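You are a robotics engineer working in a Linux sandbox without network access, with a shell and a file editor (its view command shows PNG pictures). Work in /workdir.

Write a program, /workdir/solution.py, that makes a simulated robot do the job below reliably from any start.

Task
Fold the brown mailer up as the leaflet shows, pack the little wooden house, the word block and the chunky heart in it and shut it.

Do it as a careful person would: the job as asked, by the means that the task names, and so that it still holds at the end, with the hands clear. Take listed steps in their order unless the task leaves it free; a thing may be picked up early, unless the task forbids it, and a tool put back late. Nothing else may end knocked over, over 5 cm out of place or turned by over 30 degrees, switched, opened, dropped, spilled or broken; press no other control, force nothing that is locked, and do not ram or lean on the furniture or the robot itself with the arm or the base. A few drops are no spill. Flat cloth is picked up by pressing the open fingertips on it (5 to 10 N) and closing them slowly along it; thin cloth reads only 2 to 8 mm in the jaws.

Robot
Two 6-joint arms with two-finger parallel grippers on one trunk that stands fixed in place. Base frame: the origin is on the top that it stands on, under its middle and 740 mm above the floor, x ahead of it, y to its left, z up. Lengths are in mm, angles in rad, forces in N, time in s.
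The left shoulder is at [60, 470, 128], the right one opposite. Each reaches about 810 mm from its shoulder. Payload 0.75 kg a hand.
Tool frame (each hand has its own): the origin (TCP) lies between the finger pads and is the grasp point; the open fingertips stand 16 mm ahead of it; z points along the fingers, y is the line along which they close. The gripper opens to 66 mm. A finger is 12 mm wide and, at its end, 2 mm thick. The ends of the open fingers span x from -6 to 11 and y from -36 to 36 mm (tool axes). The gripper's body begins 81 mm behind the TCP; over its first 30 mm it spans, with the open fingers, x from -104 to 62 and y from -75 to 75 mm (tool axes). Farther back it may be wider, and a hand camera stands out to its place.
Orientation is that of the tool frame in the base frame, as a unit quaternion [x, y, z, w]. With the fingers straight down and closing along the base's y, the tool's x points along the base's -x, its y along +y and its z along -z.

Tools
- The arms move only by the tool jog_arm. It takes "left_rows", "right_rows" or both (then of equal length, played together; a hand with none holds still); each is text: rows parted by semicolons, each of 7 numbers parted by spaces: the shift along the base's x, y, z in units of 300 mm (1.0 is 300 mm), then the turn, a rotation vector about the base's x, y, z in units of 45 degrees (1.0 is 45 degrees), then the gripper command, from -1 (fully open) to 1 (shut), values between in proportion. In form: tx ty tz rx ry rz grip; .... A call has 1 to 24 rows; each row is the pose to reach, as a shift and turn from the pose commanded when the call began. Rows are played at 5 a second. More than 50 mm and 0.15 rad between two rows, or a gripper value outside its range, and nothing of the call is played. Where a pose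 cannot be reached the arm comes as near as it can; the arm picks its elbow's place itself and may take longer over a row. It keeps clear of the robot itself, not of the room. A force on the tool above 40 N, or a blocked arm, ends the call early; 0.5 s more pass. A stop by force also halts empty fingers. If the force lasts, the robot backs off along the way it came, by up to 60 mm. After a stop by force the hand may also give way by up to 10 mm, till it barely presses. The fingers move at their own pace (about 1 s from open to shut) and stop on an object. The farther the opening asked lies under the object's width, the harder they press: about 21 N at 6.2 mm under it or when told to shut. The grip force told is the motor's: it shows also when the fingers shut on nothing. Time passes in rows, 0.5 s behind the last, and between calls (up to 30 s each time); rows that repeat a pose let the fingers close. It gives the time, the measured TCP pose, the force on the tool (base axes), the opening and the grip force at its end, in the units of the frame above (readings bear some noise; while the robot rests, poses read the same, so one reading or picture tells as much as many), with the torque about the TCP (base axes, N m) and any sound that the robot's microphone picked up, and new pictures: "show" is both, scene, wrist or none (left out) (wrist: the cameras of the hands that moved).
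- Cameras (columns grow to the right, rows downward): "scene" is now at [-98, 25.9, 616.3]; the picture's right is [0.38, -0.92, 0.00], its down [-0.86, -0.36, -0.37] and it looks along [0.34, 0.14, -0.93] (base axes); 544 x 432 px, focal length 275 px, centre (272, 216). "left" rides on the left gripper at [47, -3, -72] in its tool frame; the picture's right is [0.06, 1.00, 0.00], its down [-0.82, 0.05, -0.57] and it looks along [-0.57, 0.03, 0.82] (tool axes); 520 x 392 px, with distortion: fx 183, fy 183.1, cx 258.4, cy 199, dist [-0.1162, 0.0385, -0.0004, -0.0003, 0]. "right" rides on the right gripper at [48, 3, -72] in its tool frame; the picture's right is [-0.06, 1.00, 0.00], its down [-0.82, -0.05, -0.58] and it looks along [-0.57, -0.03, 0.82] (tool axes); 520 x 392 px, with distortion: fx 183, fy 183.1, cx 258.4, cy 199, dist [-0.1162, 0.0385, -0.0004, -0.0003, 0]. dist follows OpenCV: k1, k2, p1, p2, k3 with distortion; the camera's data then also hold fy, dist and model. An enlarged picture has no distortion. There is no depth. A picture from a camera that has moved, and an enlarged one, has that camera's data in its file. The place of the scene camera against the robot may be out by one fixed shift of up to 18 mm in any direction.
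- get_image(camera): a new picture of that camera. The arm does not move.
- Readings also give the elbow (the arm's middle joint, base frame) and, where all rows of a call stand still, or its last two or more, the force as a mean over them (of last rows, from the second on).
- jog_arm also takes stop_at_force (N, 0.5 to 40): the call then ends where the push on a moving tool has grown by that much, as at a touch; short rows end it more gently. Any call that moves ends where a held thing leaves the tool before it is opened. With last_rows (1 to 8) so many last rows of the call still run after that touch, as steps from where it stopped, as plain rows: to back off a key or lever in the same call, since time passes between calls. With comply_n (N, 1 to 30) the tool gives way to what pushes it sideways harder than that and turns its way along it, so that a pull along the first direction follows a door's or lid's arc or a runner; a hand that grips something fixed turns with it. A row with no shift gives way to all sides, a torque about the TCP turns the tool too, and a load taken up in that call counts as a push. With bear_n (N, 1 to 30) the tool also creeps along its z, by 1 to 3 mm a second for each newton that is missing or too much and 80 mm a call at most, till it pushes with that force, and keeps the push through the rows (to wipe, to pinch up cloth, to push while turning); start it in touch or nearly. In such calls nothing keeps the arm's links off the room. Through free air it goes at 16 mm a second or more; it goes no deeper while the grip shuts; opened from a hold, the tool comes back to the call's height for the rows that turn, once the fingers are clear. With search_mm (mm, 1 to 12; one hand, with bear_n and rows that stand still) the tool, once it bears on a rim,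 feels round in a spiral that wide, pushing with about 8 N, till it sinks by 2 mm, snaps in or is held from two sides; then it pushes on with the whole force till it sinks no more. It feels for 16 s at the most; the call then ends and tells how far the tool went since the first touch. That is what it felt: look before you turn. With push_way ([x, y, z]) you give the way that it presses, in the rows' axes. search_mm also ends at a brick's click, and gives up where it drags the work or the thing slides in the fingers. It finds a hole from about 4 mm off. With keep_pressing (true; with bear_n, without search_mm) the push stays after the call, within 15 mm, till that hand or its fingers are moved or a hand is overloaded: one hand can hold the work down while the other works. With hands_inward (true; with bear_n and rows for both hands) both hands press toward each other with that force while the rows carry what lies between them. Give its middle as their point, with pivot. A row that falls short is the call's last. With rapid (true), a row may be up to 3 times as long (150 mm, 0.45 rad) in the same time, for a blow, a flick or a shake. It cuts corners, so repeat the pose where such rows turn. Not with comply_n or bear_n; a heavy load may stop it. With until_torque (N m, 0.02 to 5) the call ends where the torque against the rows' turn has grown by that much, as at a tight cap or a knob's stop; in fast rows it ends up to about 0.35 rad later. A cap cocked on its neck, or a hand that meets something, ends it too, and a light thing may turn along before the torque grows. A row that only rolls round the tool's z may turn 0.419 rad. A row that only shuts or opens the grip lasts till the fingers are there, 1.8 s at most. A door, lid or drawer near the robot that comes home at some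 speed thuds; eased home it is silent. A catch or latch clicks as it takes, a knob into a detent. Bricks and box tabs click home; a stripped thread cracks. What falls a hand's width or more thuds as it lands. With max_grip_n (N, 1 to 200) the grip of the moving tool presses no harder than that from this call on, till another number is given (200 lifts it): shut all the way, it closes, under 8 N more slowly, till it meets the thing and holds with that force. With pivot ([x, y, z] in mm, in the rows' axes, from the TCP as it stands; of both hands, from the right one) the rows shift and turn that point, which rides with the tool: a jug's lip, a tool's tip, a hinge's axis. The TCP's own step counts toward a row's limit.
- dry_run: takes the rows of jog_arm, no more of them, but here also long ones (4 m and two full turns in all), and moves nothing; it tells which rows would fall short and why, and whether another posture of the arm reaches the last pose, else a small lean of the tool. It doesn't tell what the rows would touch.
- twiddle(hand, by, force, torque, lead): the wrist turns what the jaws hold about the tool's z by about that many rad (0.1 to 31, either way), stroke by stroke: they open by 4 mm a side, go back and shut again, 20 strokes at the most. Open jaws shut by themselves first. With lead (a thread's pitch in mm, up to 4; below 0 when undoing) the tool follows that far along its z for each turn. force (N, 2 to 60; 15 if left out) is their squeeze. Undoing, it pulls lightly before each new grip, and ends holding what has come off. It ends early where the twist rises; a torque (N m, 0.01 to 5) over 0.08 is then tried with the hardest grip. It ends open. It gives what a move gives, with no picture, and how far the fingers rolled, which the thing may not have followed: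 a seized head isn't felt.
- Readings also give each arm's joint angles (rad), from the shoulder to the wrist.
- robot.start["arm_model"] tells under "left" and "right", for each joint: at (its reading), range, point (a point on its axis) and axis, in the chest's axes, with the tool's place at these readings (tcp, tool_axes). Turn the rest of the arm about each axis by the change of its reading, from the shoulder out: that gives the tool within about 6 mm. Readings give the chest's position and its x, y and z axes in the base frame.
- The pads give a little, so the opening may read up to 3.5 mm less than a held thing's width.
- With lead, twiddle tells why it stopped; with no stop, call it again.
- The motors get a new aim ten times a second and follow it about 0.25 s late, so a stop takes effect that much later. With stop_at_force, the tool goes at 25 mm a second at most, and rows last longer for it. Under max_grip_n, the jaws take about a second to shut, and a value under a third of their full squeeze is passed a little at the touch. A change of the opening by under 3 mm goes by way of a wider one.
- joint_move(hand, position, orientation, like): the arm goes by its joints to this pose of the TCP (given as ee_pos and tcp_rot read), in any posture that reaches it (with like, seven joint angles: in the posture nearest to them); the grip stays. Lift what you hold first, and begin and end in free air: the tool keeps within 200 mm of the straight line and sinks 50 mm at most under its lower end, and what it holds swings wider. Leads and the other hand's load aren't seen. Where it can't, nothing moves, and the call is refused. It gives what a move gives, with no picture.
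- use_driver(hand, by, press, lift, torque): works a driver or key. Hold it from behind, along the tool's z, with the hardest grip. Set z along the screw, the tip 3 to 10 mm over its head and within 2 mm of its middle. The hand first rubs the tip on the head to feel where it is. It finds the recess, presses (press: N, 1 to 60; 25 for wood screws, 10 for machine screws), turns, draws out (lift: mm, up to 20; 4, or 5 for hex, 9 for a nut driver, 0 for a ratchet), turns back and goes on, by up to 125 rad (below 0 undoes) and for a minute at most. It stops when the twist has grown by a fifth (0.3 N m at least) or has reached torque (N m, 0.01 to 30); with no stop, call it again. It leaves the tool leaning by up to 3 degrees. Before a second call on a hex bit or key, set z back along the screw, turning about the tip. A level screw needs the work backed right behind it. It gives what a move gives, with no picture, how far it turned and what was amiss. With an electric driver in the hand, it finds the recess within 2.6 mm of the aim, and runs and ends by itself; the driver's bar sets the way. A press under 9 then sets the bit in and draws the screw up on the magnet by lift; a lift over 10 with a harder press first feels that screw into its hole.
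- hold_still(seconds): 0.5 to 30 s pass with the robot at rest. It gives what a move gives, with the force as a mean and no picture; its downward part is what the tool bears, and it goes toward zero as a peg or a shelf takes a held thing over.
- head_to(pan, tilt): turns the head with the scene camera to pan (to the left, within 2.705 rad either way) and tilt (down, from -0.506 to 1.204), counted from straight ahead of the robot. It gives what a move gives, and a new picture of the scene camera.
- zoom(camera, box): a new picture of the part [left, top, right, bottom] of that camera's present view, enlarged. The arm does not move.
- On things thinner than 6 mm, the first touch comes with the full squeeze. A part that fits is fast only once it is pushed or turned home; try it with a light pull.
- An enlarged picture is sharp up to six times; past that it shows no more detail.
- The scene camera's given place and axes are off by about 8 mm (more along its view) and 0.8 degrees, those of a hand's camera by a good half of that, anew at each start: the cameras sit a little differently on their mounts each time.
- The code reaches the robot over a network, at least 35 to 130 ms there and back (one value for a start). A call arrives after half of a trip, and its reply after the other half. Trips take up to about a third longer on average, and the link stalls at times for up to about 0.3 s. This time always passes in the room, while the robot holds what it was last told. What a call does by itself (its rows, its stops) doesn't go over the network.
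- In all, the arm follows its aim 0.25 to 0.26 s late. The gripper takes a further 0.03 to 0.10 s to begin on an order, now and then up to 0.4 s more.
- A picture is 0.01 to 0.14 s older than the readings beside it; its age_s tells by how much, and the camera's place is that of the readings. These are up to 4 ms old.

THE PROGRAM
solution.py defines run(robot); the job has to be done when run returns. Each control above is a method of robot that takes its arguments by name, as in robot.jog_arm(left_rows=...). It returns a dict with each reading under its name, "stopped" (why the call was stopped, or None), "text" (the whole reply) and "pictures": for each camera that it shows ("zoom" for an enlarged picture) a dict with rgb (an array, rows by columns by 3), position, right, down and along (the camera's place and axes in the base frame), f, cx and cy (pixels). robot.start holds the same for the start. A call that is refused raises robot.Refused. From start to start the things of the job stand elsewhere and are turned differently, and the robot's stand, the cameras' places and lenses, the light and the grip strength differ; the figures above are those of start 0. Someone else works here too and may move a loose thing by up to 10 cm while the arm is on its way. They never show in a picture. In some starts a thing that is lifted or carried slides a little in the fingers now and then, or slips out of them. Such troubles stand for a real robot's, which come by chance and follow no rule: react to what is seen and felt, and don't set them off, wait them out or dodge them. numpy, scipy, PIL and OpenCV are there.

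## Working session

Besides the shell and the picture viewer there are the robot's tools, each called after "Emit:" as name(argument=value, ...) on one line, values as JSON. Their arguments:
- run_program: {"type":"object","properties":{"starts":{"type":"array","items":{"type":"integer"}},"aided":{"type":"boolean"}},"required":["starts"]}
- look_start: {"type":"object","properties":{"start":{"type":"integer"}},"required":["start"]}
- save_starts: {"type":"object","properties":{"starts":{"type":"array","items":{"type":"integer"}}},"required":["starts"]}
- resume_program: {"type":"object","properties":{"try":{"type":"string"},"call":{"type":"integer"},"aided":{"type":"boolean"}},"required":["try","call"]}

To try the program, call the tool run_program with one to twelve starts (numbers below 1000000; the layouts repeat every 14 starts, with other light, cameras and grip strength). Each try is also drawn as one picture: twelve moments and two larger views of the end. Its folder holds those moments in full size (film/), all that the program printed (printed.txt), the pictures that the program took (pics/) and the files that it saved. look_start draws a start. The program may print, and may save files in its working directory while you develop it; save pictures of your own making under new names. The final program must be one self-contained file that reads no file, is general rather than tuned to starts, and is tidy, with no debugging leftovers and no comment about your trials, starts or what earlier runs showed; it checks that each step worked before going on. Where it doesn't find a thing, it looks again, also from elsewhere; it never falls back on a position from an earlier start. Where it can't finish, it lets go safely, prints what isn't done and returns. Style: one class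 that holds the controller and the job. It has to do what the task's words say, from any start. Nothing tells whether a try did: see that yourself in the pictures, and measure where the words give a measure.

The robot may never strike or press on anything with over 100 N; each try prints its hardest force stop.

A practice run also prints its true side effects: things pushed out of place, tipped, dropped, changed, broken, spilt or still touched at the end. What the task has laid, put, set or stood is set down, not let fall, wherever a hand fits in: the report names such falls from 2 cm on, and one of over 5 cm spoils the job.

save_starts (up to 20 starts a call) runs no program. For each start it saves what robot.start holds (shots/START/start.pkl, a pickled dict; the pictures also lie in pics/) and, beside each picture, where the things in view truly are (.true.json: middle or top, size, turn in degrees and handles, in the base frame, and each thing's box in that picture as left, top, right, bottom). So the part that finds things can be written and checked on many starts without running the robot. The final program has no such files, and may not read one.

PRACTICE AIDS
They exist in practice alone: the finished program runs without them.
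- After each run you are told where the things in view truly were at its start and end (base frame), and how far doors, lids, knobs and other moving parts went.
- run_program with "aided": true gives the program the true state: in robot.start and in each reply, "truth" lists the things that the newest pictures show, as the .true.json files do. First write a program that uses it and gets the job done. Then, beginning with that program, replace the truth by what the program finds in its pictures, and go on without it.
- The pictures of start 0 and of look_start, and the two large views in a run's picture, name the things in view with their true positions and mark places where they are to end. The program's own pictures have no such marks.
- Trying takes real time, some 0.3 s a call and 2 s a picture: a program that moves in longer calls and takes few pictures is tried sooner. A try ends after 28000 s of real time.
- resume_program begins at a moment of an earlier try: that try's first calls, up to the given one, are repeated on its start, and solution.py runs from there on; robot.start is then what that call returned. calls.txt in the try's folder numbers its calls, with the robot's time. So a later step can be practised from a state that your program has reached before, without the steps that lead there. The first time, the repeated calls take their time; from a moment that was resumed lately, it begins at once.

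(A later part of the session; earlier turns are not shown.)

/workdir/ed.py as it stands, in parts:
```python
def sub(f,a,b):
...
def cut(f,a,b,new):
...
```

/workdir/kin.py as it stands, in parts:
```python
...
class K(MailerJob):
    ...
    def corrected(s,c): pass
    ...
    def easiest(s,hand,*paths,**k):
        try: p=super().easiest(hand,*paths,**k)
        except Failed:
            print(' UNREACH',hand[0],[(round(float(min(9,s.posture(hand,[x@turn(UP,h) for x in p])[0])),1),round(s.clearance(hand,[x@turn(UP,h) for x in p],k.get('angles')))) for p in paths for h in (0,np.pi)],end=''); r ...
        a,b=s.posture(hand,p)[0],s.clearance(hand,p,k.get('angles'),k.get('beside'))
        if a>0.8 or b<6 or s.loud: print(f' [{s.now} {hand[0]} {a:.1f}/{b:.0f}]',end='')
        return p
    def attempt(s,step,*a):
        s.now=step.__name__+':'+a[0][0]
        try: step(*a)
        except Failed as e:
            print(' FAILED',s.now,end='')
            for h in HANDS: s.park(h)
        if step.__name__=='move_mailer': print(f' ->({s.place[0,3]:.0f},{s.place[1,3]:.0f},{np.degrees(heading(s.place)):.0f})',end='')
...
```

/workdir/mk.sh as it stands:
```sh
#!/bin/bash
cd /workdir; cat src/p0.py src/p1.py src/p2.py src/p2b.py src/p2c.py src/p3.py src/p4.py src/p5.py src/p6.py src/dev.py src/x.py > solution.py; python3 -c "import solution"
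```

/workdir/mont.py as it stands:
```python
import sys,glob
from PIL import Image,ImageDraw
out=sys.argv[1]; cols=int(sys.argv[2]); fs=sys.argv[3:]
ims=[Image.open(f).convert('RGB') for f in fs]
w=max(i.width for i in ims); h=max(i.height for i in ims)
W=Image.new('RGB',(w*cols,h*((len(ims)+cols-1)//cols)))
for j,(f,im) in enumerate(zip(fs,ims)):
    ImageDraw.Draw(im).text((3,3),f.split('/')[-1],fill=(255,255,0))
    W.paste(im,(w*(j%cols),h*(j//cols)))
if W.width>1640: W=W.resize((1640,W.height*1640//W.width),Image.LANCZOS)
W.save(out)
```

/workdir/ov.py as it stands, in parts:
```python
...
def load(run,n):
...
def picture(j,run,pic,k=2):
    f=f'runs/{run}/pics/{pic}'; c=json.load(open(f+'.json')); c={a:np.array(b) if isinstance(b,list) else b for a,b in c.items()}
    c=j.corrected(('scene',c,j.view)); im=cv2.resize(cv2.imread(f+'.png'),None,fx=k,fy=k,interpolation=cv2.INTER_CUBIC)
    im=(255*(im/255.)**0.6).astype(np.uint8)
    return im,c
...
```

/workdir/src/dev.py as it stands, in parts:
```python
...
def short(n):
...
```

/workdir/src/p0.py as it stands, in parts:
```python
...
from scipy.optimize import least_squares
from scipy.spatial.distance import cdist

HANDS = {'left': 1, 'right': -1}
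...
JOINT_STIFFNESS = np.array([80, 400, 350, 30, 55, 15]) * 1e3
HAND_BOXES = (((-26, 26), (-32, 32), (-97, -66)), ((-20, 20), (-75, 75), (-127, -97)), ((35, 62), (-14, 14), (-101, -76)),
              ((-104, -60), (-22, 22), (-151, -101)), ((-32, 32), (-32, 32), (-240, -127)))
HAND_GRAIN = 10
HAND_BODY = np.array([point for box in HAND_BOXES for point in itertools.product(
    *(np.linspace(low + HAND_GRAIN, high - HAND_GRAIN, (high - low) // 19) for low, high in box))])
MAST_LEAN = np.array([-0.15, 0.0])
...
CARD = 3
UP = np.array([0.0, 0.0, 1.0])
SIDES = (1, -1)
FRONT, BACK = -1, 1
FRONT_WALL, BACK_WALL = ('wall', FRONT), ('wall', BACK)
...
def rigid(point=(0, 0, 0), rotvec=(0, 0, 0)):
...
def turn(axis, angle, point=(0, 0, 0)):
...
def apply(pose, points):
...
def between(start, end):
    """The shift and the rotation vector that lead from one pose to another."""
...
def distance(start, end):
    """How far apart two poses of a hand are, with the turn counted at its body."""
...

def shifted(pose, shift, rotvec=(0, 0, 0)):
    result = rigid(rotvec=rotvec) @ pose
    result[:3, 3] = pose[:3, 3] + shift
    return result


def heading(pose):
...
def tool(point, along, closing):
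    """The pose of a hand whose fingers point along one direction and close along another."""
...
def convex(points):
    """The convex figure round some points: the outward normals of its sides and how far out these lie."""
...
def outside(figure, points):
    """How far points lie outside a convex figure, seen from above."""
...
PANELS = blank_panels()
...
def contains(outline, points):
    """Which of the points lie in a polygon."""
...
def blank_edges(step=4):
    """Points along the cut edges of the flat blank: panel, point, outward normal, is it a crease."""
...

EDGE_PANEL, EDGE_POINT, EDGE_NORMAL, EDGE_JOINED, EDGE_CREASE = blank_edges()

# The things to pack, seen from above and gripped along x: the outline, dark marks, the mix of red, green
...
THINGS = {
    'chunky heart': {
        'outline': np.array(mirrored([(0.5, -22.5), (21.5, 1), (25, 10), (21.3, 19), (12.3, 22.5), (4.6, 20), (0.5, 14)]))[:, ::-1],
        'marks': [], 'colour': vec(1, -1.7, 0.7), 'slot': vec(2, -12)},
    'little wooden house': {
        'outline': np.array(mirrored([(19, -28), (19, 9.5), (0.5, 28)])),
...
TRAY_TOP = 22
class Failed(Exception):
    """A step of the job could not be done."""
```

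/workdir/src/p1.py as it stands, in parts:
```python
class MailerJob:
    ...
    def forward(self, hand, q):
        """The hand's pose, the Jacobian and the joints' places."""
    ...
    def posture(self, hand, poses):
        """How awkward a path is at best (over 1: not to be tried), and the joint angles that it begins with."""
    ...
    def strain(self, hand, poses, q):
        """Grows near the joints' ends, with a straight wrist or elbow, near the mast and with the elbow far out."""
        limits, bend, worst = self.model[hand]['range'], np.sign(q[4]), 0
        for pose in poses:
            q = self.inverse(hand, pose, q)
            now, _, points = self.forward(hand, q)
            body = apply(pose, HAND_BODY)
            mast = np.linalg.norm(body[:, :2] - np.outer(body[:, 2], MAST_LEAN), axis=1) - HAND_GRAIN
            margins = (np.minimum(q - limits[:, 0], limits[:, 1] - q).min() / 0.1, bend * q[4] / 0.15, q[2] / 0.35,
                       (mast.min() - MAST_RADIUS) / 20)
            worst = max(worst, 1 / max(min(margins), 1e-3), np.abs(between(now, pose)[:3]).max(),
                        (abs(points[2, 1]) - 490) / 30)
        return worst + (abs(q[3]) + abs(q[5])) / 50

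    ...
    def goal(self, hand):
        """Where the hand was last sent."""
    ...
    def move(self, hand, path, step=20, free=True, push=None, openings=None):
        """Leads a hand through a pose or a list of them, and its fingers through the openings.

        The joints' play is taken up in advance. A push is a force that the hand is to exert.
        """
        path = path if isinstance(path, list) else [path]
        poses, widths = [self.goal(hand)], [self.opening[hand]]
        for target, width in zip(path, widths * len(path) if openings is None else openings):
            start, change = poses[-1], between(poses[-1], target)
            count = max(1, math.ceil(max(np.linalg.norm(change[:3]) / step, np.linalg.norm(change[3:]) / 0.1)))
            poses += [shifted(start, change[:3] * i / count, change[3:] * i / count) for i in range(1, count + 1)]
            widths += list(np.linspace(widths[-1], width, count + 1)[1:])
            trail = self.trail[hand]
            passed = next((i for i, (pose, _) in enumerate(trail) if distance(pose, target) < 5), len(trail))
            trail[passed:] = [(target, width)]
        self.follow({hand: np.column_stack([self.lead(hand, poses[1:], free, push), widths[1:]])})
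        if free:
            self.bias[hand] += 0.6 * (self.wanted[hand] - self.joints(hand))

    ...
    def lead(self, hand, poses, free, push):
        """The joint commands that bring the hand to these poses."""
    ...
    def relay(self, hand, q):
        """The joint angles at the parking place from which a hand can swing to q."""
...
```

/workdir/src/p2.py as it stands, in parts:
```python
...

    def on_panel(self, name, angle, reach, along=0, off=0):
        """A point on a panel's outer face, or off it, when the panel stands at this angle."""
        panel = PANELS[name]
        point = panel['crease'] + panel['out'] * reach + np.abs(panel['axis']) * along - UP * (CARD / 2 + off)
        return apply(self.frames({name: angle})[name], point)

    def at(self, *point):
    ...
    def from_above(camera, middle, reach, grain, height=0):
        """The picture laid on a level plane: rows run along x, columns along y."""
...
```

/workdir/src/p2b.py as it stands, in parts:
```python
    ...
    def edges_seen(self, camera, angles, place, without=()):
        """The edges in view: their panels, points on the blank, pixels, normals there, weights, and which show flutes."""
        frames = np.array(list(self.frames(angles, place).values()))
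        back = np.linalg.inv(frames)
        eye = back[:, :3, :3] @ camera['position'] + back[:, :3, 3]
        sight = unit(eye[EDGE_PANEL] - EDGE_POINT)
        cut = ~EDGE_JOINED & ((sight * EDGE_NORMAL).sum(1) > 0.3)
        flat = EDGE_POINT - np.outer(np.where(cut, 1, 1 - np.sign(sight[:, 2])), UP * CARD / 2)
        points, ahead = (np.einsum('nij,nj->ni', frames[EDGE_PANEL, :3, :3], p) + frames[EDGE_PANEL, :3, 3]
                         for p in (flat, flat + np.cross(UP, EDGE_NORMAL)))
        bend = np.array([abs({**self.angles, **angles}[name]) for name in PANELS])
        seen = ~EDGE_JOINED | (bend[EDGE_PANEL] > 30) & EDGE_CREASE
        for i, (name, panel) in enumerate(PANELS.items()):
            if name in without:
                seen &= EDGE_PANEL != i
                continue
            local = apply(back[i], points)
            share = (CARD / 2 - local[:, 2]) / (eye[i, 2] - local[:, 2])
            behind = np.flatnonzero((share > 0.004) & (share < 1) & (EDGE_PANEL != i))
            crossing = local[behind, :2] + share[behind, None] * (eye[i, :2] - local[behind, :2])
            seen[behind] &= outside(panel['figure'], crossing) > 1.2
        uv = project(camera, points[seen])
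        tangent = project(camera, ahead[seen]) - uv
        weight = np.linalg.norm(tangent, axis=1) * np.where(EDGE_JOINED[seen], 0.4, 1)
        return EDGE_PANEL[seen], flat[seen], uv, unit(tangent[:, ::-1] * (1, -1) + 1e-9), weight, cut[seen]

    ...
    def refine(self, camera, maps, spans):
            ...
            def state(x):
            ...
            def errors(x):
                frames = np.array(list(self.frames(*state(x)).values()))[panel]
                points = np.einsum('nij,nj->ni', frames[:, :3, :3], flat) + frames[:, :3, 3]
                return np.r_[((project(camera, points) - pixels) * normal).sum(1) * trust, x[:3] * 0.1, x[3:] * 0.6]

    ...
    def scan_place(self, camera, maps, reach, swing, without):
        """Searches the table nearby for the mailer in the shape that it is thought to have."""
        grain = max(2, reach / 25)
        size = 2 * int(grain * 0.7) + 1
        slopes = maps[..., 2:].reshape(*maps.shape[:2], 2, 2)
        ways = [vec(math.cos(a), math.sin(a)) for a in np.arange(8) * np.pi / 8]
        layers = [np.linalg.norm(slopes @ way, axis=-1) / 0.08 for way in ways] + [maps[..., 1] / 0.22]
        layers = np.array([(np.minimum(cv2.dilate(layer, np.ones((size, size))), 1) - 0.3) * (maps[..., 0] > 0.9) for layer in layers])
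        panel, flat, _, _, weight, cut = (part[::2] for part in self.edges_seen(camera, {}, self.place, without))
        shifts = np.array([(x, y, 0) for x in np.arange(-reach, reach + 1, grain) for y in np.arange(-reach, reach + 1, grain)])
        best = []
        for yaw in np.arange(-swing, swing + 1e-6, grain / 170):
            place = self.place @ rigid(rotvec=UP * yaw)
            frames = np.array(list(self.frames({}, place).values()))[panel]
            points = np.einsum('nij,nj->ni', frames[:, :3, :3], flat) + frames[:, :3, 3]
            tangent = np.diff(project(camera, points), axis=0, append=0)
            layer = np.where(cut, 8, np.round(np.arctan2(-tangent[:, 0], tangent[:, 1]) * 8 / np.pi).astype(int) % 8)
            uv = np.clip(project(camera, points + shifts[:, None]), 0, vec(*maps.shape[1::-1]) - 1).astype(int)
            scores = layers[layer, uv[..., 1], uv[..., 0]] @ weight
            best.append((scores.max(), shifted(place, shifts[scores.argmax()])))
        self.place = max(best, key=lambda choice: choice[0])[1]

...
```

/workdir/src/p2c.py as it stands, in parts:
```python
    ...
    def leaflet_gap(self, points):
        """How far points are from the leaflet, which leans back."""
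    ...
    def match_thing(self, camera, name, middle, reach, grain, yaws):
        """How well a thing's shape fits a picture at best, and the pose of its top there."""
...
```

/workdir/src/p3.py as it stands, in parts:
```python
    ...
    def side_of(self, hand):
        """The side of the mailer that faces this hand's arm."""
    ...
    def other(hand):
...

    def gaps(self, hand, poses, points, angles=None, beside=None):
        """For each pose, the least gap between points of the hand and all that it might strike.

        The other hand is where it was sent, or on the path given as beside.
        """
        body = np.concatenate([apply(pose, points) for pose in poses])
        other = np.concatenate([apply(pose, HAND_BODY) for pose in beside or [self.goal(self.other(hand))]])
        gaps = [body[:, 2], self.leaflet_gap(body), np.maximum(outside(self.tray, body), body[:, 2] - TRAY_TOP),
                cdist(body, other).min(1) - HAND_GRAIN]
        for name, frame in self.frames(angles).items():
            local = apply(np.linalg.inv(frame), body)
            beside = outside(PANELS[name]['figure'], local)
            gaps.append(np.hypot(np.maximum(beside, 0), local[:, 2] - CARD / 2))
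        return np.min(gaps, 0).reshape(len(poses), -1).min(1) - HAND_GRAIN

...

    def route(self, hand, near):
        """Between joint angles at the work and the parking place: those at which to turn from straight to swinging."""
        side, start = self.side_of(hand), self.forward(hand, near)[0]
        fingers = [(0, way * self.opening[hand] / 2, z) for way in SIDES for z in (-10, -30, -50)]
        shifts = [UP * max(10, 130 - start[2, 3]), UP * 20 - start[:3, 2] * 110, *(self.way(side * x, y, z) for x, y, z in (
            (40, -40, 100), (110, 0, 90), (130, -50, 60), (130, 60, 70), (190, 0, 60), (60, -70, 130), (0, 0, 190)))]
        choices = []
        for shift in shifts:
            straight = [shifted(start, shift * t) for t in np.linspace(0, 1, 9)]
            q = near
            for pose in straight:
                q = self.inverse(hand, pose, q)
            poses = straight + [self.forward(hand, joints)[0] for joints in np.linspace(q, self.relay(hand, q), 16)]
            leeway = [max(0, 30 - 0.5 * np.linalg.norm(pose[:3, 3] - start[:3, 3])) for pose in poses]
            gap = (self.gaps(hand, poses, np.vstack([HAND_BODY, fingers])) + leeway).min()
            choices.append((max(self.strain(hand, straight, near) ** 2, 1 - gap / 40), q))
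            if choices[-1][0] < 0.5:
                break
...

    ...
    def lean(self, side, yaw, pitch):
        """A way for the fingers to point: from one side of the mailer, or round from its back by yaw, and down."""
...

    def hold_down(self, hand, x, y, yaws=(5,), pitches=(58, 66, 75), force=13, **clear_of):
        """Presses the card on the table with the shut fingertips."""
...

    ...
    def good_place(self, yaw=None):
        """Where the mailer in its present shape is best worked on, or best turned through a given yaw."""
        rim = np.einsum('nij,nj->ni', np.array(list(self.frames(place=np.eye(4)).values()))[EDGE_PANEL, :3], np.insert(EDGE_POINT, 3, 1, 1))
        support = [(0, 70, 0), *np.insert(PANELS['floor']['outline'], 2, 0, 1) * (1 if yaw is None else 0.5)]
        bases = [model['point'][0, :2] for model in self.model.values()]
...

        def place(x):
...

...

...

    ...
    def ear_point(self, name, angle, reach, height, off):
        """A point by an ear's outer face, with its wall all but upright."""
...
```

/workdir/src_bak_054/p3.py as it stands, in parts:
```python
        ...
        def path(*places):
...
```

```bash
cd /workdir && python3 tr.py 059_start17 516 538 left; python3 tr.py 059_start17 572 580 right
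```

```text
518 12 tip [-284. -191.  131.] z [-41.  11. -90.] F [1. 0. 2.] w 48.2 min (111, 3, ('wing', -1)) 6 [-278.  -77.  152.]
519 3 tip [-283. -192.   85.] z [-41.  11. -91.] F [ 1. -0.  3.] w 48.2 min (177, 1, ('outer', -1)) 2 [-283. -192.   85.]
522 3 tip [-309. -186.   32.] z [-41.  11. -91.] F [ 0. -0.  3.] w 48.2 min (168, 3, ('outer', -1)) 1 [-301. -188.   49.]
523 4 tip [-319. -184.   11.] z [-41.  11. -91.] F [ 1. -1.  2.] w 48.2 min (168, 3, ('outer', -1)) 0 [-312. -186.   27.]
524 2 tip [-320. -184.   11.] z [-41.  11. -91.] F [ 3. -2.  6.] w 32.9 min (168, 3, ('outer', -1)) 0 [-319. -184.   11.]
525 24 tip [-151.   14.   41.] z [ -0.  42. -91.] F [-5. -1.  0.] w 32.9 min (18, 2, ('wing', -1)) 23 [-143.   12.   48.]
526 2 tip [-151.   14.   74.] z [ -0.  42. -91.] F [-1.  0. -4.] w 32.9 min (33, 2, ('wing', -1)) 0 [-152.   14.   69.]
529 12 tip [51. 15. 78.] z [ 19.  42. -89.] F [-8. -1. -1.] w 32.9 min (13, 2, 'tuck') 4 [-77.  12.  68.]
530 1 tip [53. 15. 76.] z [ 19.  42. -89.] F [-8. -2. -2.] w 32.9 min (13, 2, 'tuck') 0 [52. 16. 77.]
531 7 tip [53. 15. 22.] z [ 19.  42. -89.] F [2. 1. 2.] w 32.9 min (11, 2, 'tuck') 0 [49. 15. 63.]
532 4 tip [53. 16. 13.] z [ 20.  43. -88.] F [ 2. -1.  9.] w 33.0 min (11, 0, ('wall', -1)) 3 [51. 14.  7.]
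533 20 tip [52. 15.  7.] z [ 19.  42. -89.] F [-1. -1.  7.] w 39.9 min (6, 5, ('top', 1)) 18 [53. 16. 13.]
534 9 tip [51. 15. 70.] z [ 18.  42. -89.] F [-0.  0. -3.] w 39.9 min (10, 5, ('inner', 1)) 0 [57. 17. 40.]
535 10 tip [ 52.  16. 264.] z [ 19.  42. -89.] F [-10.  -3.  -5.] w 39.9 min (11, 2, 'tuck') 1 [ 49.  15. 108.]
536 22 tip [-391.   49.  199.] z [  -0.   -0. -100.] F [1. 5. 3.] w 39.9 min (73, 6, 'tuck') 3 [-28.  81. 269.]
573 20 tip [130.   7. 141.] z [   0.    1. -100.] F [ 5. -2. -1.] w 40.2 min (28, 5, ('wing', 1)) 19 [123.   3. 139.]
574 8 tip [  1. -52.  74.] z [  -0.    2. -100.] F [ 8. -1.  2.] w 40.2 min (-12, 1, 'tuck') 7 [  0. -56.  72.]
575 1 tip [ -0. -54.  72.] z [  -0.    1. -100.] F [ 6. -2.  2.] w 40.2 min (-12, 1, 'tuck') 0 [  1. -53.  72.]
576 4 tip [ -6. -53.  59.] z [  -4.    2. -100.] F [ 3. -2.  5.] w 39.7 min (-3, 1, 'tuck') 0 [  4. -53.  57.]
578 2 tip [ -4. -52.  75.] z [  -1.    0. -100.] F [-0. -1. -2.] w 40.0 min (-5, 1, 'tuck') 0 [ -8. -52.  80.]
579 8 tip [127.   8. 147.] z [  -2.   -0. -100.] F [-6.  2.  0.] w 40.0 min (-7, 0, 'tuck') 3 [ 66. -22. 106.]
580 20 tip [355.  74. 207.] z [   1.   -3. -100.] F [-2.  4.  1.] w 40.0 min (41, 5, ('wing', 1)) 0 [138.  18. 151.]
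```

```bash
cd /workdir && cat > t4.py <<'E'
from ov import *
run,n,pic=sys.argv[1],int(sys.argv[2]),sys.argv[3]
j=load(run,n); f=f'runs/{run}/pics/{pic}'; c=json.load(open(f+'.json')); c={a:np.array(b) if isinstance(b,list) else b for a,b in c.items()}
c['rgb']=cv2.imread(f+'.png')[...,::-1].copy(); c=j.corrected(('scene',c,j.view))
m=j.at(0,0,19); rgb,pts=j.from_above(c,m,110,0.5,19); ims=[rgb[::-1,::-1,::-1]]
for name in THINGS:
    im=np.maximum(np.log(rgb+20)@THINGS[name]['colour'],0); ims.append(np.repeat(np.clip(im[::-1,::-1,None]*300,0,255),3,2))
    s,p=j.match_thing(c,name,m,75,2,np.radians(np.arange(0,360,10))); print(name,s,apply(np.linalg.inv(j.place),p[:3,3]).round(),np.degrees(heading(p)).round())
cv2.imwrite('v/a.png',np.hstack(ims[:2]).astype(np.uint8))
E
python3 t4.py 059_start19 532 589_zoom
```

```text
chunky heart 0.8492279648780823 [ -9. -17.  19.] -50.0
little wooden house 0.5234432220458984 [ -9. -13.  19.] 180.0
word block 4.19648825237036e-18 [-76. -37.  19.] 80.0
```

View /workdir/v/a.png

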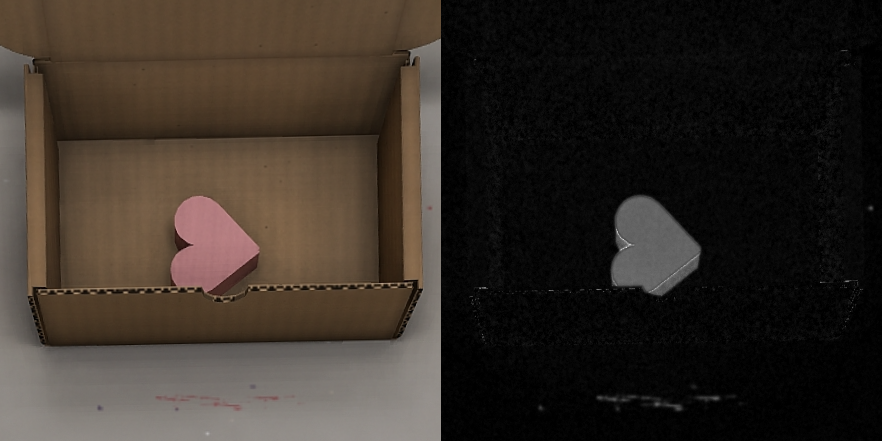

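```bash
cd /workdir
ls runs | grep -E "start(10|24)$"; ls shots/10/pics; python3 - <<'E'
import json
d=json.load(open('shots/10/pics/000_scene.true.json')); d=d if isinstance(d,list) else d['things']
for t in d:
    if 'mailer ' not in t['name']: print(json.dumps(t)[:260])
E
```

```text
003_start10
014_start10
054_start10
000_left.json
000_left.png
000_left.true.json
000_right.json
000_right.png
000_right.true.json
000_scene.json
000_scene.png
000_scene.true.json
{"name": "brown mailer", "centre": [109.0, 121.0, 2.0], "size": [181.0, 105.0, 3.0], "yaw": -86.0, "tilt": 0, "foot_top_z": [0.0, 3.0], "box": [174, 274, 253, 328]}
{"name": "little wooden house", "centre": [258.0, -273.0, 13.0], "size": [38.0, 56.0, 16.0], "yaw": 176.0, "tilt": 0, "foot_top_z": [5.0, 21.0], "box": [345, 228, 367, 242]}
{"name": "word block", "centre": [178.0, -276.0, 13.0], "size": [60.0, 34.0, 16.0], "yaw": 87.0, "tilt": 0, "foot_top_z": [5.0, 21.0], "box": [353, 254, 379, 268]}
{"name": "chunky heart", "centre": [338.0, -269.0, 13.0], "size": [50.0, 45.0, 16.0], "yaw": 100.0, "tilt": 0, "foot_top_z": [5.0, 21.0], "box": [341, 205, 358, 220]}
```

Emit:
look_start(start=10)

```text
clock: 0.0
left_ee_pos: [289.9, -6.7, 205.4]
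left_tcp_rot: [0.001, 1.0, 0.006, -0.002]
left_ft_force: [0.3, 0.8, -0.8]
left_wrist_torque: [0.01, -0.02, 0.03]
left_width: 66.0
left_grip_force: 0.0
left_joint angles: [1.121, 0.757, 0.0, 0.471, 0.0, 1.927, 1.119]
left_elbow: [168.7, 244.7, 308.3]
right_ee_pos: [369.7, -422.7, 275.1]
right_tcp_rot: [-0.001, 1.0, -0.002, -0.004]
right_ft_force: [-0.9, 0.2, -0.1]
right_wrist_torque: [0.01, 0.04, 0.0]
right_width: 66.1
right_grip_force: 0.0
right_joint angles: [0.154, -0.136, 0.0, 1.569, -0.002, 1.719, 0.15]
right_elbow: [79.9, -467.9, 431.3]
chest position: [0.0, 0.0, 128.0]
chest axes: [[1.0, 0.0, 0.0], [0.0, 1.0, 0.0], [0.0, 0.0, 1.0]]
head pan, tilt: [-0.068, 0.995]
pictures: runs/060_start10/pics/000_scene.png, runs/060_start10/pics/000_right.png, runs/060_start10/pics/000_left.png
```

View /workdir/runs/060_start10/pics/000_scene.png

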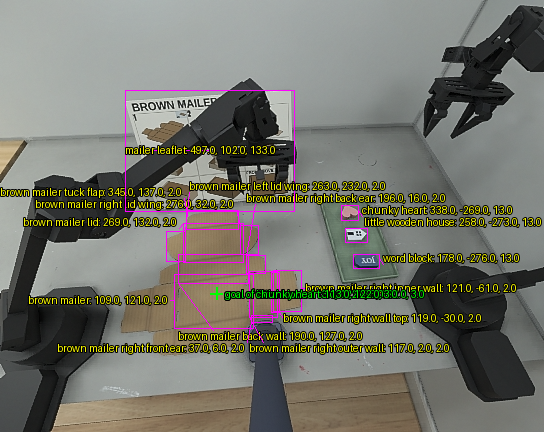

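```bash
cd /workdir && ls runs/054_start10/pics | grep png | tr '\n' ' '; cat runs/054_start10/printed.txt | head -20
```

```text
000_left.png 000_right.png 000_scene.png 010_scene.png 011_zoom.png 015_left.png 020_left.png 024_left.png 031_left.png 038_left.png 045_left.png 050_left.png 055_left.png 064_right.png 069_right.png 074_right.png 079_right.png 084_right.png 089_right.png 095_zoom.png 097_scene.png 098_zoom.png 099_zoom.png 104_right.png 115_right.png 126_right.png 134_zoom.png [('s', 420), ('l', 264), ('l', 223), ('l', 180), ('l', 315), ('l', 221), ('l', 269), ('l', 148), ('l', 235), ('r', 270), ('r', 191), ('r', 222), ('r', 266), ('r', 183), ('r', 294)]
[0.3 0.4 0.5 0.5 0.4 0.5 0.4 0.7 0.4 0.5 0.6 0.6 0.6 0.6 0.5]
#73 cal: moved [-0.5 -2.4] 0.1 TRUE 
gauge [ 2.4 -0.3  0. ] -0.10867693182670357
little wooden house [np.float64(0.2), np.float64(0.26)] [ 55.   6. 109. -10.  82. -28.]
    r tip [395.1 120.3  38.3] err [ 0.6 -0.1  1.8] F [-0.8  0.9  2.7] w 66.1 q [ 56   8 117 -16  71 -26]
[119.7, -384.3, 413.4]
word block [np.float64(0.18), np.float64(2.18)] [ 67.  -1. 119.  -7.  82. -18.]
    r tip [392.6  39.5  35.6] err [ 0.5 -0.7 -0.9] F [-1.7 -0.4  2.8] w 66.1 q [ 68   2 127 -13  70 -16]
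[89.1, -406.6, 425.9]
chunky heart [np.float64(0.22), np.float64(0.21)] [ 19.  -2. 120.  23.  61.  88.]
    r tip [413.1 199.5  35.7] err [ 0.2 -0.7 -0.8] F [0.2 1.1 3.3] w 66.1 q [ 24   4 124  21  50  87]
[132.7, -436.4, 423.6]
moved {'little wooden house': [0.0, 0.0, 0.0], 'word block': [0.0, 0.0, 0.0], 'chunky heart': [0.0, 0.0, 0.0]}
```

```bash
cd /workdir && P=runs/054_start10/pics; python3 mont.py v/a.png 3 $P/010_scene.png $P/011_zoom.png $P/024_left.png $P/064_right.png $P/074_right.png $P/045_left.png
```

```text
(no output)
```

View /workdir/v/a.png

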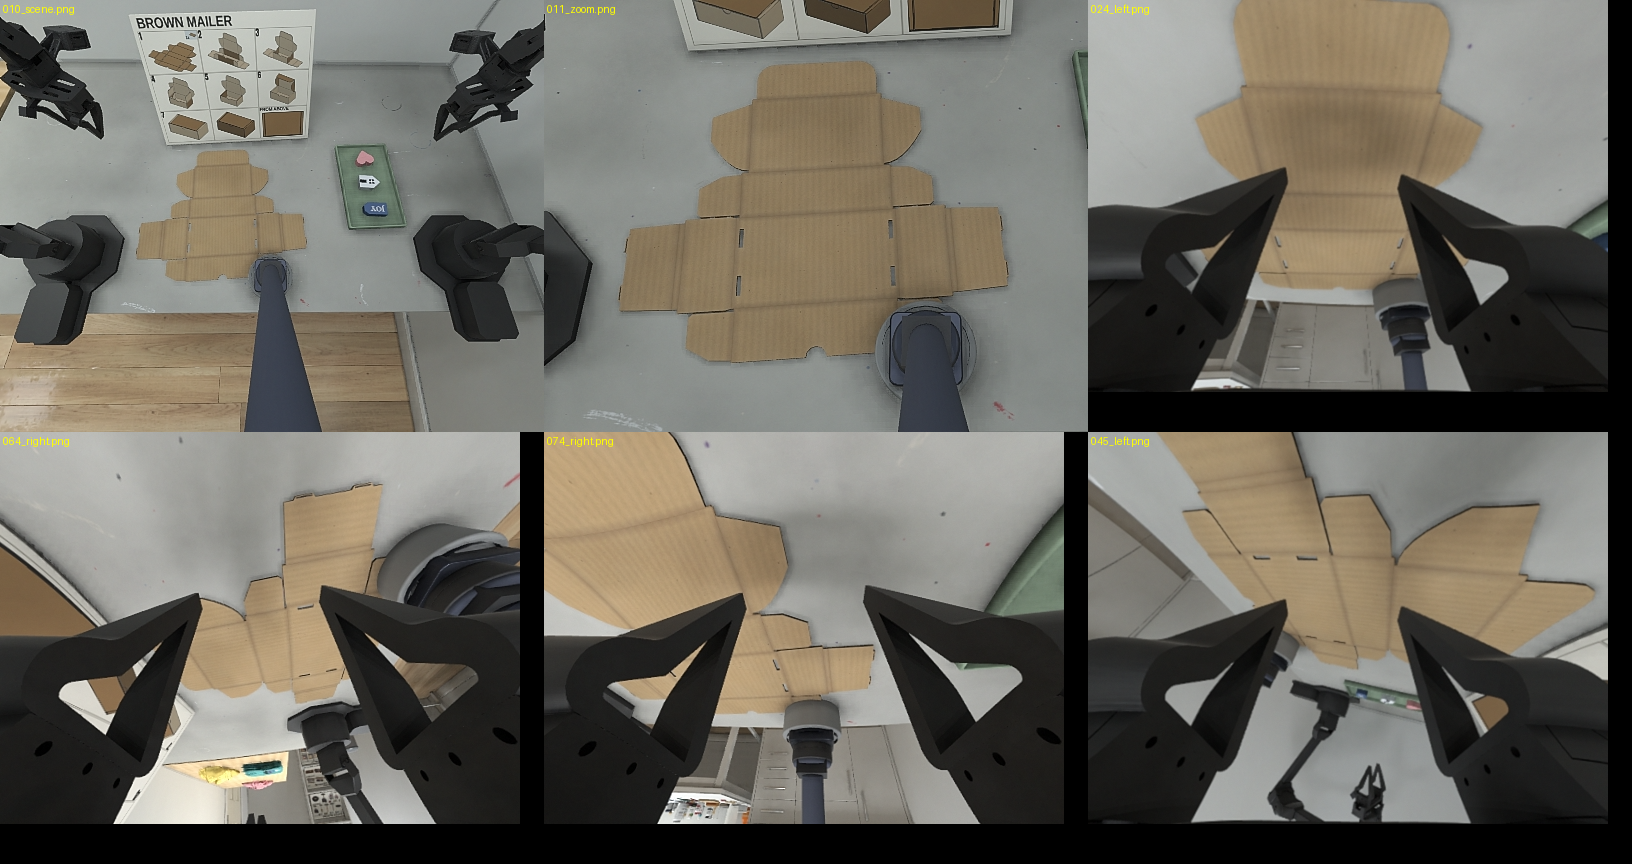

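```bash
cd /workdir && cat ed.py && cat > e_.py <<'E'
from ed import sub,cut
cut('p0.py','HAND_BOXES = ','MAST_LEAN','''HAND_BOXES = np.array([((-26, 26), (-32, 32), (-97, -66)), ((-20, 20), (-75, 75), (-127, -97)), ((35, 62), (-14, 14), (-101, -76)),
                       ((-104, -60), (-22, 22), (-151, -101)), ((-32, 32), (-32, 32), (-240, -127))], float)
HAND_CORNERS = np.array([point for box in HAND_BOXES for point in itertools.product(*box)])
HAND_RIM = np.array([point for box in HAND_BOXES for axis in range(3) for point in itertools.product(
    *(np.linspace(low, high, 2 + int(high - low) // 20) if i == axis else (low, high) for i, (low, high) in enumerate(box)))])
''')
sub('p0.py','''def shifted(pose''','''def steps_between(start, end, count):
    """Evenly spaced poses that lead on from one pose to another."""
    change = between(start, end)
    return [shifted(start, change[:3] * i / count, change[3:] * i / count) for i in range(1, count + 1)]


def shifted(pose''')
sub('p0.py','''EDGE_PANEL, EDGE_POINT, EDGE_NORMAL, EDGE_JOINED, EDGE_CREASE = blank_edges()
''','''def blank_points(step=14):
    """Points all over the flat blank and along its edges: panel and point."""
    grid = np.array(list(itertools.product(np.arange(-210, 210, step), np.arange(-110, 262, step))), float)
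    parts = [np.vstack([grid[contains(panel['outline'], grid)], panel['outline'], EDGE_POINT[EDGE_PANEL == i][::2, :2]])
             for i, panel in enumerate(PANELS.values())]
    return np.repeat(range(len(parts)), [len(part) for part in parts]), np.insert(np.vstack(parts), 2, CARD / 2, 1)


EDGE_PANEL, EDGE_POINT, EDGE_NORMAL, EDGE_JOINED, EDGE_CREASE = blank_edges()
CARD_PANEL, CARD_POINT = blank_points()
''')
sub('p1.py','''            body = apply(pose, HAND_BODY)
            mast = np.linalg.norm(body[:, :2] - np.outer(body[:, 2], MAST_LEAN), axis=1) - HAND_GRAIN
''','''            body = apply(pose, HAND_RIM)
            mast = np.linalg.norm(body[:, :2] - np.outer(body[:, 2], MAST_LEAN), axis=1)
''')
sub('p1.py','''            start, change = poses[-1], between(poses[-1], target)
''','''            change = between(poses[-1], target)
''')
sub('p1.py','''            poses += [shifted(start, change[:3] * i / count, change[3:] * i / count) for i in range(1, count + 1)]
''','''            poses += steps_between(poses[-1], target, count)
''')
sub('p2.py','''    def on_panel(''','''    def folded(self, panels, flat, angles=None, place=None):
        """Where points of the flat blank are, given with the numbers of their panels."""
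        frames = np.array(list(self.frames(angles, place).values()))[panels]
        return np.einsum('nij,nj->ni', frames[:, :3, :3], flat) + frames[:, :3, 3]

    def on_panel(''')
sub('p2b.py','''        frames = np.array(list(self.frames(angles, place).values()))
        back = np.linalg.inv(frames)
''','''        back = np.linalg.inv(list(self.frames(angles, place).values()))
''')
sub('p2b.py','''        points, ahead = (np.einsum('nij,nj->ni', frames[EDGE_PANEL, :3, :3], p) + frames[EDGE_PANEL, :3, 3]
                         for p in (flat, flat + np.cross(UP, EDGE_NORMAL)))
''','''        points, ahead = (self.folded(EDGE_PANEL, p, angles, place) for p in (flat, flat + np.cross(UP, EDGE_NORMAL)))
''')
sub('p2b.py','''                frames = np.array(list(self.frames(*state(x)).values()))[panel]
                points = np.einsum('nij,nj->ni', frames[:, :3, :3], flat) + frames[:, :3, 3]
''','''                points = self.folded(panel, flat, *state(x))
''')
sub('p2b.py','''            frames = np.array(list(self.frames({}, place).values()))[panel]
            points = np.einsum('nij,nj->ni', frames[:, :3, :3], flat) + frames[:, :3, 3]
''','''            points = self.folded(panel, flat, place=place)
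''')
sub('p3.py','''        rim = np.einsum('nij,nj->ni', np.array(list(self.frames(place=np.eye(4)).values()))[EDGE_PANEL, :3], np.insert(EDGE_POINT, 3, 1, 1))
''','''        rim = self.folded(EDGE_PANEL, EDGE_POINT, place=np.eye(4))
''')
cut('p3.py','    def gaps(','    def route(','''    def gaps(self, hand, poses, angles=None, beside=None, opening=None):
        """For each pose, the least gap between the hand's body and all that it might strike.

        The other hand is where it was sent, or on the path given as beside. With an opening, the fingers count too.
        """
        boxes = list(HAND_BOXES)
        for near, far, wide, thick in ((0, 25, 8, 6), (25, 50, 15, 14), (50, 97, 24, 28)) if opening is not None else ():
            boxes += [((-wide, wide), sorted((way * opening / 2, way * (opening / 2 + thick))), (-far, -near)) for way in SIDES]
        middles, halves = np.mean(boxes, 2), np.diff(boxes)[..., 0] / 2
        corners = (middles[:, None] + halves[:, None] * list(itertools.product(SIDES, repeat=3))).reshape(-1, 3)
        body = np.concatenate([apply(pose, corners) for pose in poses])
        gaps = [body[:, 2], self.leaflet_gap(body), np.maximum(outside(self.tray, body), body[:, 2] - TRAY_TOP)]
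        for name, frame in self.frames(angles).items():
            local = apply(np.linalg.inv(frame), body)
            gaps.append(np.hypot(np.maximum(outside(PANELS[name]['figure'], local), 0), local[:, 2] - CARD / 2) - CARD / 2)
        gaps = np.min(gaps, 0).reshape(len(poses), -1).min(1)
        others = [apply(pose, HAND_RIM) for pose in beside or [self.goal(self.other(hand))]]
        points = np.vstack([self.folded(CARD_PANEL, CARD_POINT, angles), *others])
        for i, pose in enumerate(poses):
            local = apply(np.linalg.inv(pose), points)
            beyond = np.abs(local[np.abs(local - (-20, 0, -110)).max(1) < 160, None] - middles) - halves
            signed = np.linalg.norm(np.maximum(beyond, 0), axis=2) + np.minimum(beyond.max(2), 0)
            gaps[i] = min(gaps[i], signed.min(initial=50) - CARD / 2)
        return gaps

    def clearance(self, hand, path, angles=None, beside=None):
        """The least gap along a path. A list of angles tells the mailer's shape at each pose."""
        if isinstance(angles, list):
            return min(self.clearance(hand, [pose], shape, beside) for pose, shape in zip(path, angles))
        poses = [pose for ends in zip(path, path[1:]) for pose in steps_between(*ends, 1 + int(distance(*ends) / 12))]
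        return self.gaps(hand, path[:1] + poses, angles, beside).min()

    def easiest(self, hand, *paths, angles=None, beside=None, either_finger=True):
        """The first of the paths that is easy and clear enough, with either finger in the lead."""
        options = [[pose @ turn(UP, half) for pose in path] for path in paths for half in (0, np.pi)[:1 + either_finger]]
        costs = []
        for option in options:
            gap = self.clearance(hand, option, angles, beside)
            cost = max(1 - gap / 25, 1 - gap / 8 if gap < 0 else 0)
            costs.append(max(cost, self.posture(hand, option)[0]) if cost < min(costs, default=2) else cost)
            if len(costs) % 2 == 0 and min(costs) < 0.6:
                break
        best = int(np.argmin(costs))
        if costs[best] > 1.8:
            raise Failed(f'the {hand} hand cannot reach its work')
        return options[best]

''')
sub('p3.py','''        fingers = [(0, way * self.opening[hand] / 2, z) for way in SIDES for z in (-10, -30, -50)]
''','')
sub('p3.py','''np.linspace(q, self.relay(hand, q), 16)]''','''np.linspace(q, self.relay(hand, q), 24)]''')
sub('p3.py','''self.gaps(hand, poses, np.vstack([HAND_BODY, fingers]))''','''self.gaps(hand, poses, opening=self.opening[hand])''')
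sub('p0.py','''HAND_CORNERS = np.array([point for box in HAND_BOXES for point in itertools.product(*box)])
''','')
sub('p0.py','''from scipy.spatial.distance import cdist
''','''from scipy.spatial.distance import cdist
''')
E
python3 e_.py && ./mk.sh && python3 - <<'E'
import re
s=open('/workdir/kin.py').read()
s=s.replace("""        if a>0.8 or b<6 or s.loud: print(f' [{s.now} {hand[0]} {a:.1f}/{b:.0f}]',end='')""","""        if a>0.85 or b<8 or s.loud: print(f' [{s.now} {hand[0]} {a:.1f}/{b:.0f}{s.what(hand,p,k) if b<8 else ""}]',end='')""")
s=s.replace("""    def attempt(s,step""","""    def what(s,hand,p,k):
        A=k.get('angles'); best=(99,)
        P=[(i,x) for i,e in enumerate(zip(p,p[1:])) for x in steps_between(*e,1+int(distance(*e)/12))]+[(0,p[0])] if not isinstance(A,list) else list(enumerate(p))
        for i,x in P:
            o=np.vstack([apply(y,HAND_RIM) for y in k.get('beside') or [s.goal(s.other(hand))]])
            pts=np.vstack([s.folded(CARD_PANEL,CARD_POINT,A[i] if isinstance(A,list) else A),o]); d=np.abs(apply(np.linalg.inv(x),pts)[:,None]-HAND_BOXES.mean(2))-np.diff(HAND_BOXES)[...,0]/2
            d=np.linalg.norm(np.maximum(d,0),axis=2)+np.minimum(d.max(2),0); a,b=np.unravel_index(d.argmin(),d.shape)
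            if d.min()<best[0]: best=(d.min(),i,b,S.short(list(PANELS)[CARD_PANEL[a]]) if a<len(CARD_PANEL) else 'hand')
        return f' p{best[1]}b{best[2]}{best[3]}' if best[0]<14 else ' room'
    def route(s,hand,near):
        q=super().route(hand,near); st=s.forward(hand,near)[0]; P=steps_between(st,s.forward(hand,q)[0],10)+[s.forward(hand,x)[0] for x in np.linspace(q,s.relay(hand,q),40)]
        g=(s.gaps(hand,P,opening=s.opening[hand])+[max(0,20-0.5*np.linalg.norm(p[:3,3]-st[:3,3])) for p in P]).min()
        if g<6: print(f' <route {s.now} {hand[0]} {g:.0f}>',end='')
        return q
    def attempt(s,step""")
open('/workdir/kin.py','w').write(s)
E
time python3 kin.py 2 13 11
```

```text
def sub(f,a,b):
    f='/workdir/src/'+f; s=open(f).read(); assert s.count(a)==1,(f,a,s.count(a)); open(f,'w').write(s.replace(a,b))

def cut(f,a,b,new):
    s=open('/workdir/src/'+f).read(); i=s.index(a); k=s.index(b,i) if b else len(s); open('/workdir/src/'+f,'w').write(s[:i]+new+s[k:])
2 : ->(214,-33,-91) [raise_back:r l 0.4/-6 p0b0FW] [fold_back_ear:l r 0.2/-2 p1b0w+] [fold_back_ear:l l 0.6/-3 p9b3tuck] [fold_back_ear:r l 0.2/-2 p0b0w-] [fold_back_ear:r r 0.7/-3 p9b3tuck] [fold_front_ear:l l 0.4/6 p6b2w-] [fold_front_ear:r r 0.3/6 p6b2w+] [raise_side:l l 0.4/1 p7b2w-] [raise_side:r r 0.4/1 p7b2lid]
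13 : [bend_front:r l 0.6/7 p0b1hand] ->(209,-60,-107) [raise_back:r l 0.3/-6 p0b0FW] [fold_back_ear:l r 0.6/-2 p1b0w+] [fold_back_ear:l l 0.6/-3 p2b1w-] [fold_back_ear:r l 0.2/-2 p0b0w-] [fold_back_ear:r r 0.9/-3 p9b3tuck] [fold_front_ear:l l 0.3/6 p6b2w-] [fold_front_ear:r r 0.3/6 p6b2w+] [raise_side:l l 0.3/1 p7b2w-] [raise_side:l r 1.1/14] ->(215,-20,-90) [raise_side:r r 0.4/1 p7b2lid]
11 : ->(215,-20,-178) ->(223,-75,-94) [raise_back:r l 0.3/-6 p0b0FW] [fold_back_ear:l r 0.3/-2 p1b0w+] [fold_back_ear:l l 0.5/-3 p9b3tuck] [fold_back_ear:r l 0.2/-2 p0b0w-] [fold_back_ear:r r 0.8/-3 p9b3tuck] [fold_front_ear:l l 0.4/6 p6b2w-] [fold_front_ear:r r 0.3/6 p6b2w+] [raise_side:l l 0.4/1 p7b2w-] ->(215,-20,-90) [raise_side:r r 0.4/1 p7b2lid] UNREACH l [(9.0, -11), (0.3, -16), (9.0, -11), (0.4, -16), (1.0, -17), (9.0, -17), (1.0, -17), (9.0, -17), (0.4, -41), (0.3, -41), (0.4, -41), (0.4, -41), (9.0, -41), (9.0, -41), (9.0, -41), (9.0, -41)] FAILED pack:c UNREACH l [(9.0, -11), (0.3, -16), (9.0, -11), (0.4, -16), (1.0, -17), (9.0, -17), (1.0, -17), (9.0, -17), (0.4, -41), (0.3, -41), (0.4, -41), (0.4, -41), (9.0, -41), (9.0, -41), (9.0, -41), (9.0, -41)] FAILED pack:c UNREACH l [(9.0, -11), (0.3, -16), (9.0, -11), (0.4, -16), (1.0, -17), (9.0, -17), (1.0, -17), (9.0, -17), (0.4, -41), (0.3, -41), (0.4, -41), (0.4, -41), (9.0, -41), (9.0, -41), (9.0, -41), (9.0, -41)] FAILED pack:c UNREACH l [(9.0, -11), (0.3, -16), (9.0, -11), (0.4, -16), (1.0, -17), (9.0, -17), (1.0, -17), (9.0, -17), (0.4, -41), (0.3, -41), (0.4, -41), (0.4, -41), (9.0, -41), (9.0, -41), (9.0, -41), (9.0, -41)] FAILED pack:c UNREACH l [(9.0, -11), (0.3, -16), (9.0, -11), (0.4, -16), (1.0, -17), (9.0, -17), (1.0, -17), (9.0, -17), (0.4, -41), (0.3, -41), (0.4, -41), (0.4, -41), (9.0, -41), (9.0, -41), (9.0, -41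), (9.0, -41)] FAILED pack:c UNREACH l [(9.0, -11), (0.3, -16), (9.0, -11), (0.4, -16), (1.0, -17), (9.0, -17), (1.0, -17), (9.0, -17), (0.4, -41), (0.3, -41), (0.4, -41), (0.4, -41), (9.0, -41), (9.0, -41), (9.0, -41), (9.0, -41)] FAILED pack:c GAVE UP the chunky heart could not be packed
real	0m43.045s
user	0m42.970s
sys	0m0.201s
```

```bash
cd /workdir && cat > e_.py <<'E'
from ed import sub,cut
sub('p3.py','''    def hold_down(''','''    def leaning(self, point, side, yaw, pitch, roll):
        """The pose of a hand that leans so. Its fingers close along a level line, turned by roll."""
        way = self.lean(side, yaw, pitch)
        return tool(point, way, np.cross(UP, way)) @ turn(UP, side * math.radians(roll))

    def hold_down(''')
E
python3 e_.py && ./mk.sh && cat > opt.py <<'E'
from kin import *
from scipy.optimize import differential_evolution
import time
np.set_printoptions(precision=0,suppress=True,linewidth=200)
j=K(2); j.tray=convex([(3000,0),(3100,0),(3100,100)]); j.leaflet=np.linalg.inv(rigid((0,3000,0)))
PL=[(215,-20,-90),(205,-65,-108),(220,-75,-92),(195,-20,-85)]
def put(p): j.place=rigid((p[0],p[1],0),UP*np.radians(p[2]))
def natural(path): return path if np.mean([p[2,0] for p in path])<0 else [p@turn(UP,np.pi) for p in path]
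def judge(make,angles,show=False,helper=None):
    out=[]
    for h in HANDS:
        for p in PL:
            put(p); path=make(j.side_of(h)); 
            if not out: g=min(j.clearance(h,path,a,helper and helper(j.side_of(h))) for a in angles(j.side_of(h)))
            if g<-5 and not show: return 3-g/10
            out.append(min(j.posture(h,path[::2]+path[-1:])[0],3))
    if show: put(PL[0]); print('gap',round(g,1),np.round(out,2).tolist(),j.what('left',make(j.side_of('left')),{'angles':angles(j.side_of('left'))[0]}))
    return max(1-g/25,0.3)+0.5*max(max(out),0.7)+0.2*np.mean(out)
def de(f,b,x0,n=25):
    r=differential_evolution(f,b,x0=x0,popsize=5,maxiter=n,polish=False,seed=1,tol=0); return r.x
if sys.argv[1]=='ear':
    j.angles.update({FRONT_WALL:88,BACK_WALL:89,('ear',1,FRONT):-10,('ear',-1,FRONT):-10})
    def make(x):
        def m(side):
            name=('ear',side,BACK); arc=[(-15,22),*((a,3) for a in np.linspace(-15,143,10))]
            path=[j.leaning(j.ear_point(name,a,40,18,off),side,*[np.interp(a,(10,70,140),v) for v in x.reshape(3,3)]) for a,off in arc]
            return natural(path) if abs(x[6:]).max()<60 else path
        return m
    A=lambda s:[{('ear',s,BACK):90}]
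    for x0,rb in (([15,-15,-80,50,55,54,0,0,0],(-55,55)),([15,-15,-80,50,55,60,90,90,90],(60,170)),([15,-15,-80,50,55,60,-90,-90,-90],(-170,-60))):
        x0=np.array(x0,float); judge(make(x0),A,True)
        x=de(lambda x:judge(make(x),A),[(0,35),(-45,10),(-100,-40),(38,62),(38,66),(40,70)]+[rb]*3,x0,12); print(x); judge(make(x),A,True)
E
time python3 opt.py ear
```

```text
gap -4.7 [0.96, 0.57, 0.7, 1.26, 0.96, 3.0, 3.0, 0.77]  p9b2FW
[  6.   1. -46.  51.  40.  41.   6. -18. -28.]
gap 1.8 [0.59, 0.88, 0.85, 0.5, 0.5, 0.51, 0.43, 0.48]  p9b1e-f
gap 1.5 [3.0, 0.52, 3.0, 3.0, 3.0, 3.0, 3.0, 3.0]  p3b1w-
[ 13. -37. -71.  38.  40.  61.  84. 144. 107.]
gap 4.1 [0.44, 0.75, 0.51, 0.41, 0.42, 0.45, 0.4, 0.44]  p7b0FW
gap 1.5 [3, 3, 3, 3, 3, 3, 3, 3]  p3b1w-
[   5.  -14.  -49.   49.   40.   46.  -64. -100.  -60.]
gap 1.8 [0.65, 1.05, 0.82, 0.55, 0.61, 0.59, 0.54, 0.64]  p9b1e-f
real	2m51.520s
user	2m51.177s
sys	0m0.071s
```

```bash
cd /workdir && python3 - <<'E'
s=open('opt.py').read()
i=s.index("    A=lambda s:[{('ear',s,BACK):90}]")
s=s[:i]+'''    A=lambda s:[{('ear',s,BACK):90,'lid':float(sys.argv[2])}]
    for x0,rb in (([15,-15,-80,50,55,54,0,0,0],(-55,55)),([13,-37,-71,38,40,61,84,144,107],(60,150))):
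        x0=np.array(x0,float); put(PL[0]); s=j.side_of('left')
        x=de(lambda x:-min(j.clearance('left',make(x)(s),A(s)[0]),20)+np.abs(x-x0).sum()*0.005,[(0,35),(-45,10),(-100,-40),(38,62),(38,66),(40,70)]+[rb]*3,x0,45); print(x); judge(make(x),A,True)
'''
open('opt.py','w').write(s)
E
(python3 opt.py ear 0 > k1.txt &  python3 opt.py ear -10 > k2.txt; wait); cat k1.txt k2.txt
```

```text
[ 17. -11. -55.  50.  40.  52.  -2. -20. -46.]
gap 10.8 [0.76, 3.0, 0.85, 0.52, 0.76, 0.5, 0.71, 0.88]  p8b0FW
[  9. -22. -53.  44.  46.  52.  79. 143. 134.]
gap 10.7 [1.25, 3.0, 3.0, 0.86, 0.91, 0.61, 0.86, 3.0]  p8b0FW
[ 16. -10. -49.  44.  41.  54.   7. -18. -38.]
gap 15.2 [1.08, 1.02, 3.0, 0.61, 1.12, 0.45, 1.0, 1.4]  room
[ 11. -14. -48.  40.  42.  54.  76. 142. 145.]
gap 14.8 [0.91, 3.0, 3.0, 0.62, 1.01, 0.43, 1.18, 3.0]  room
```

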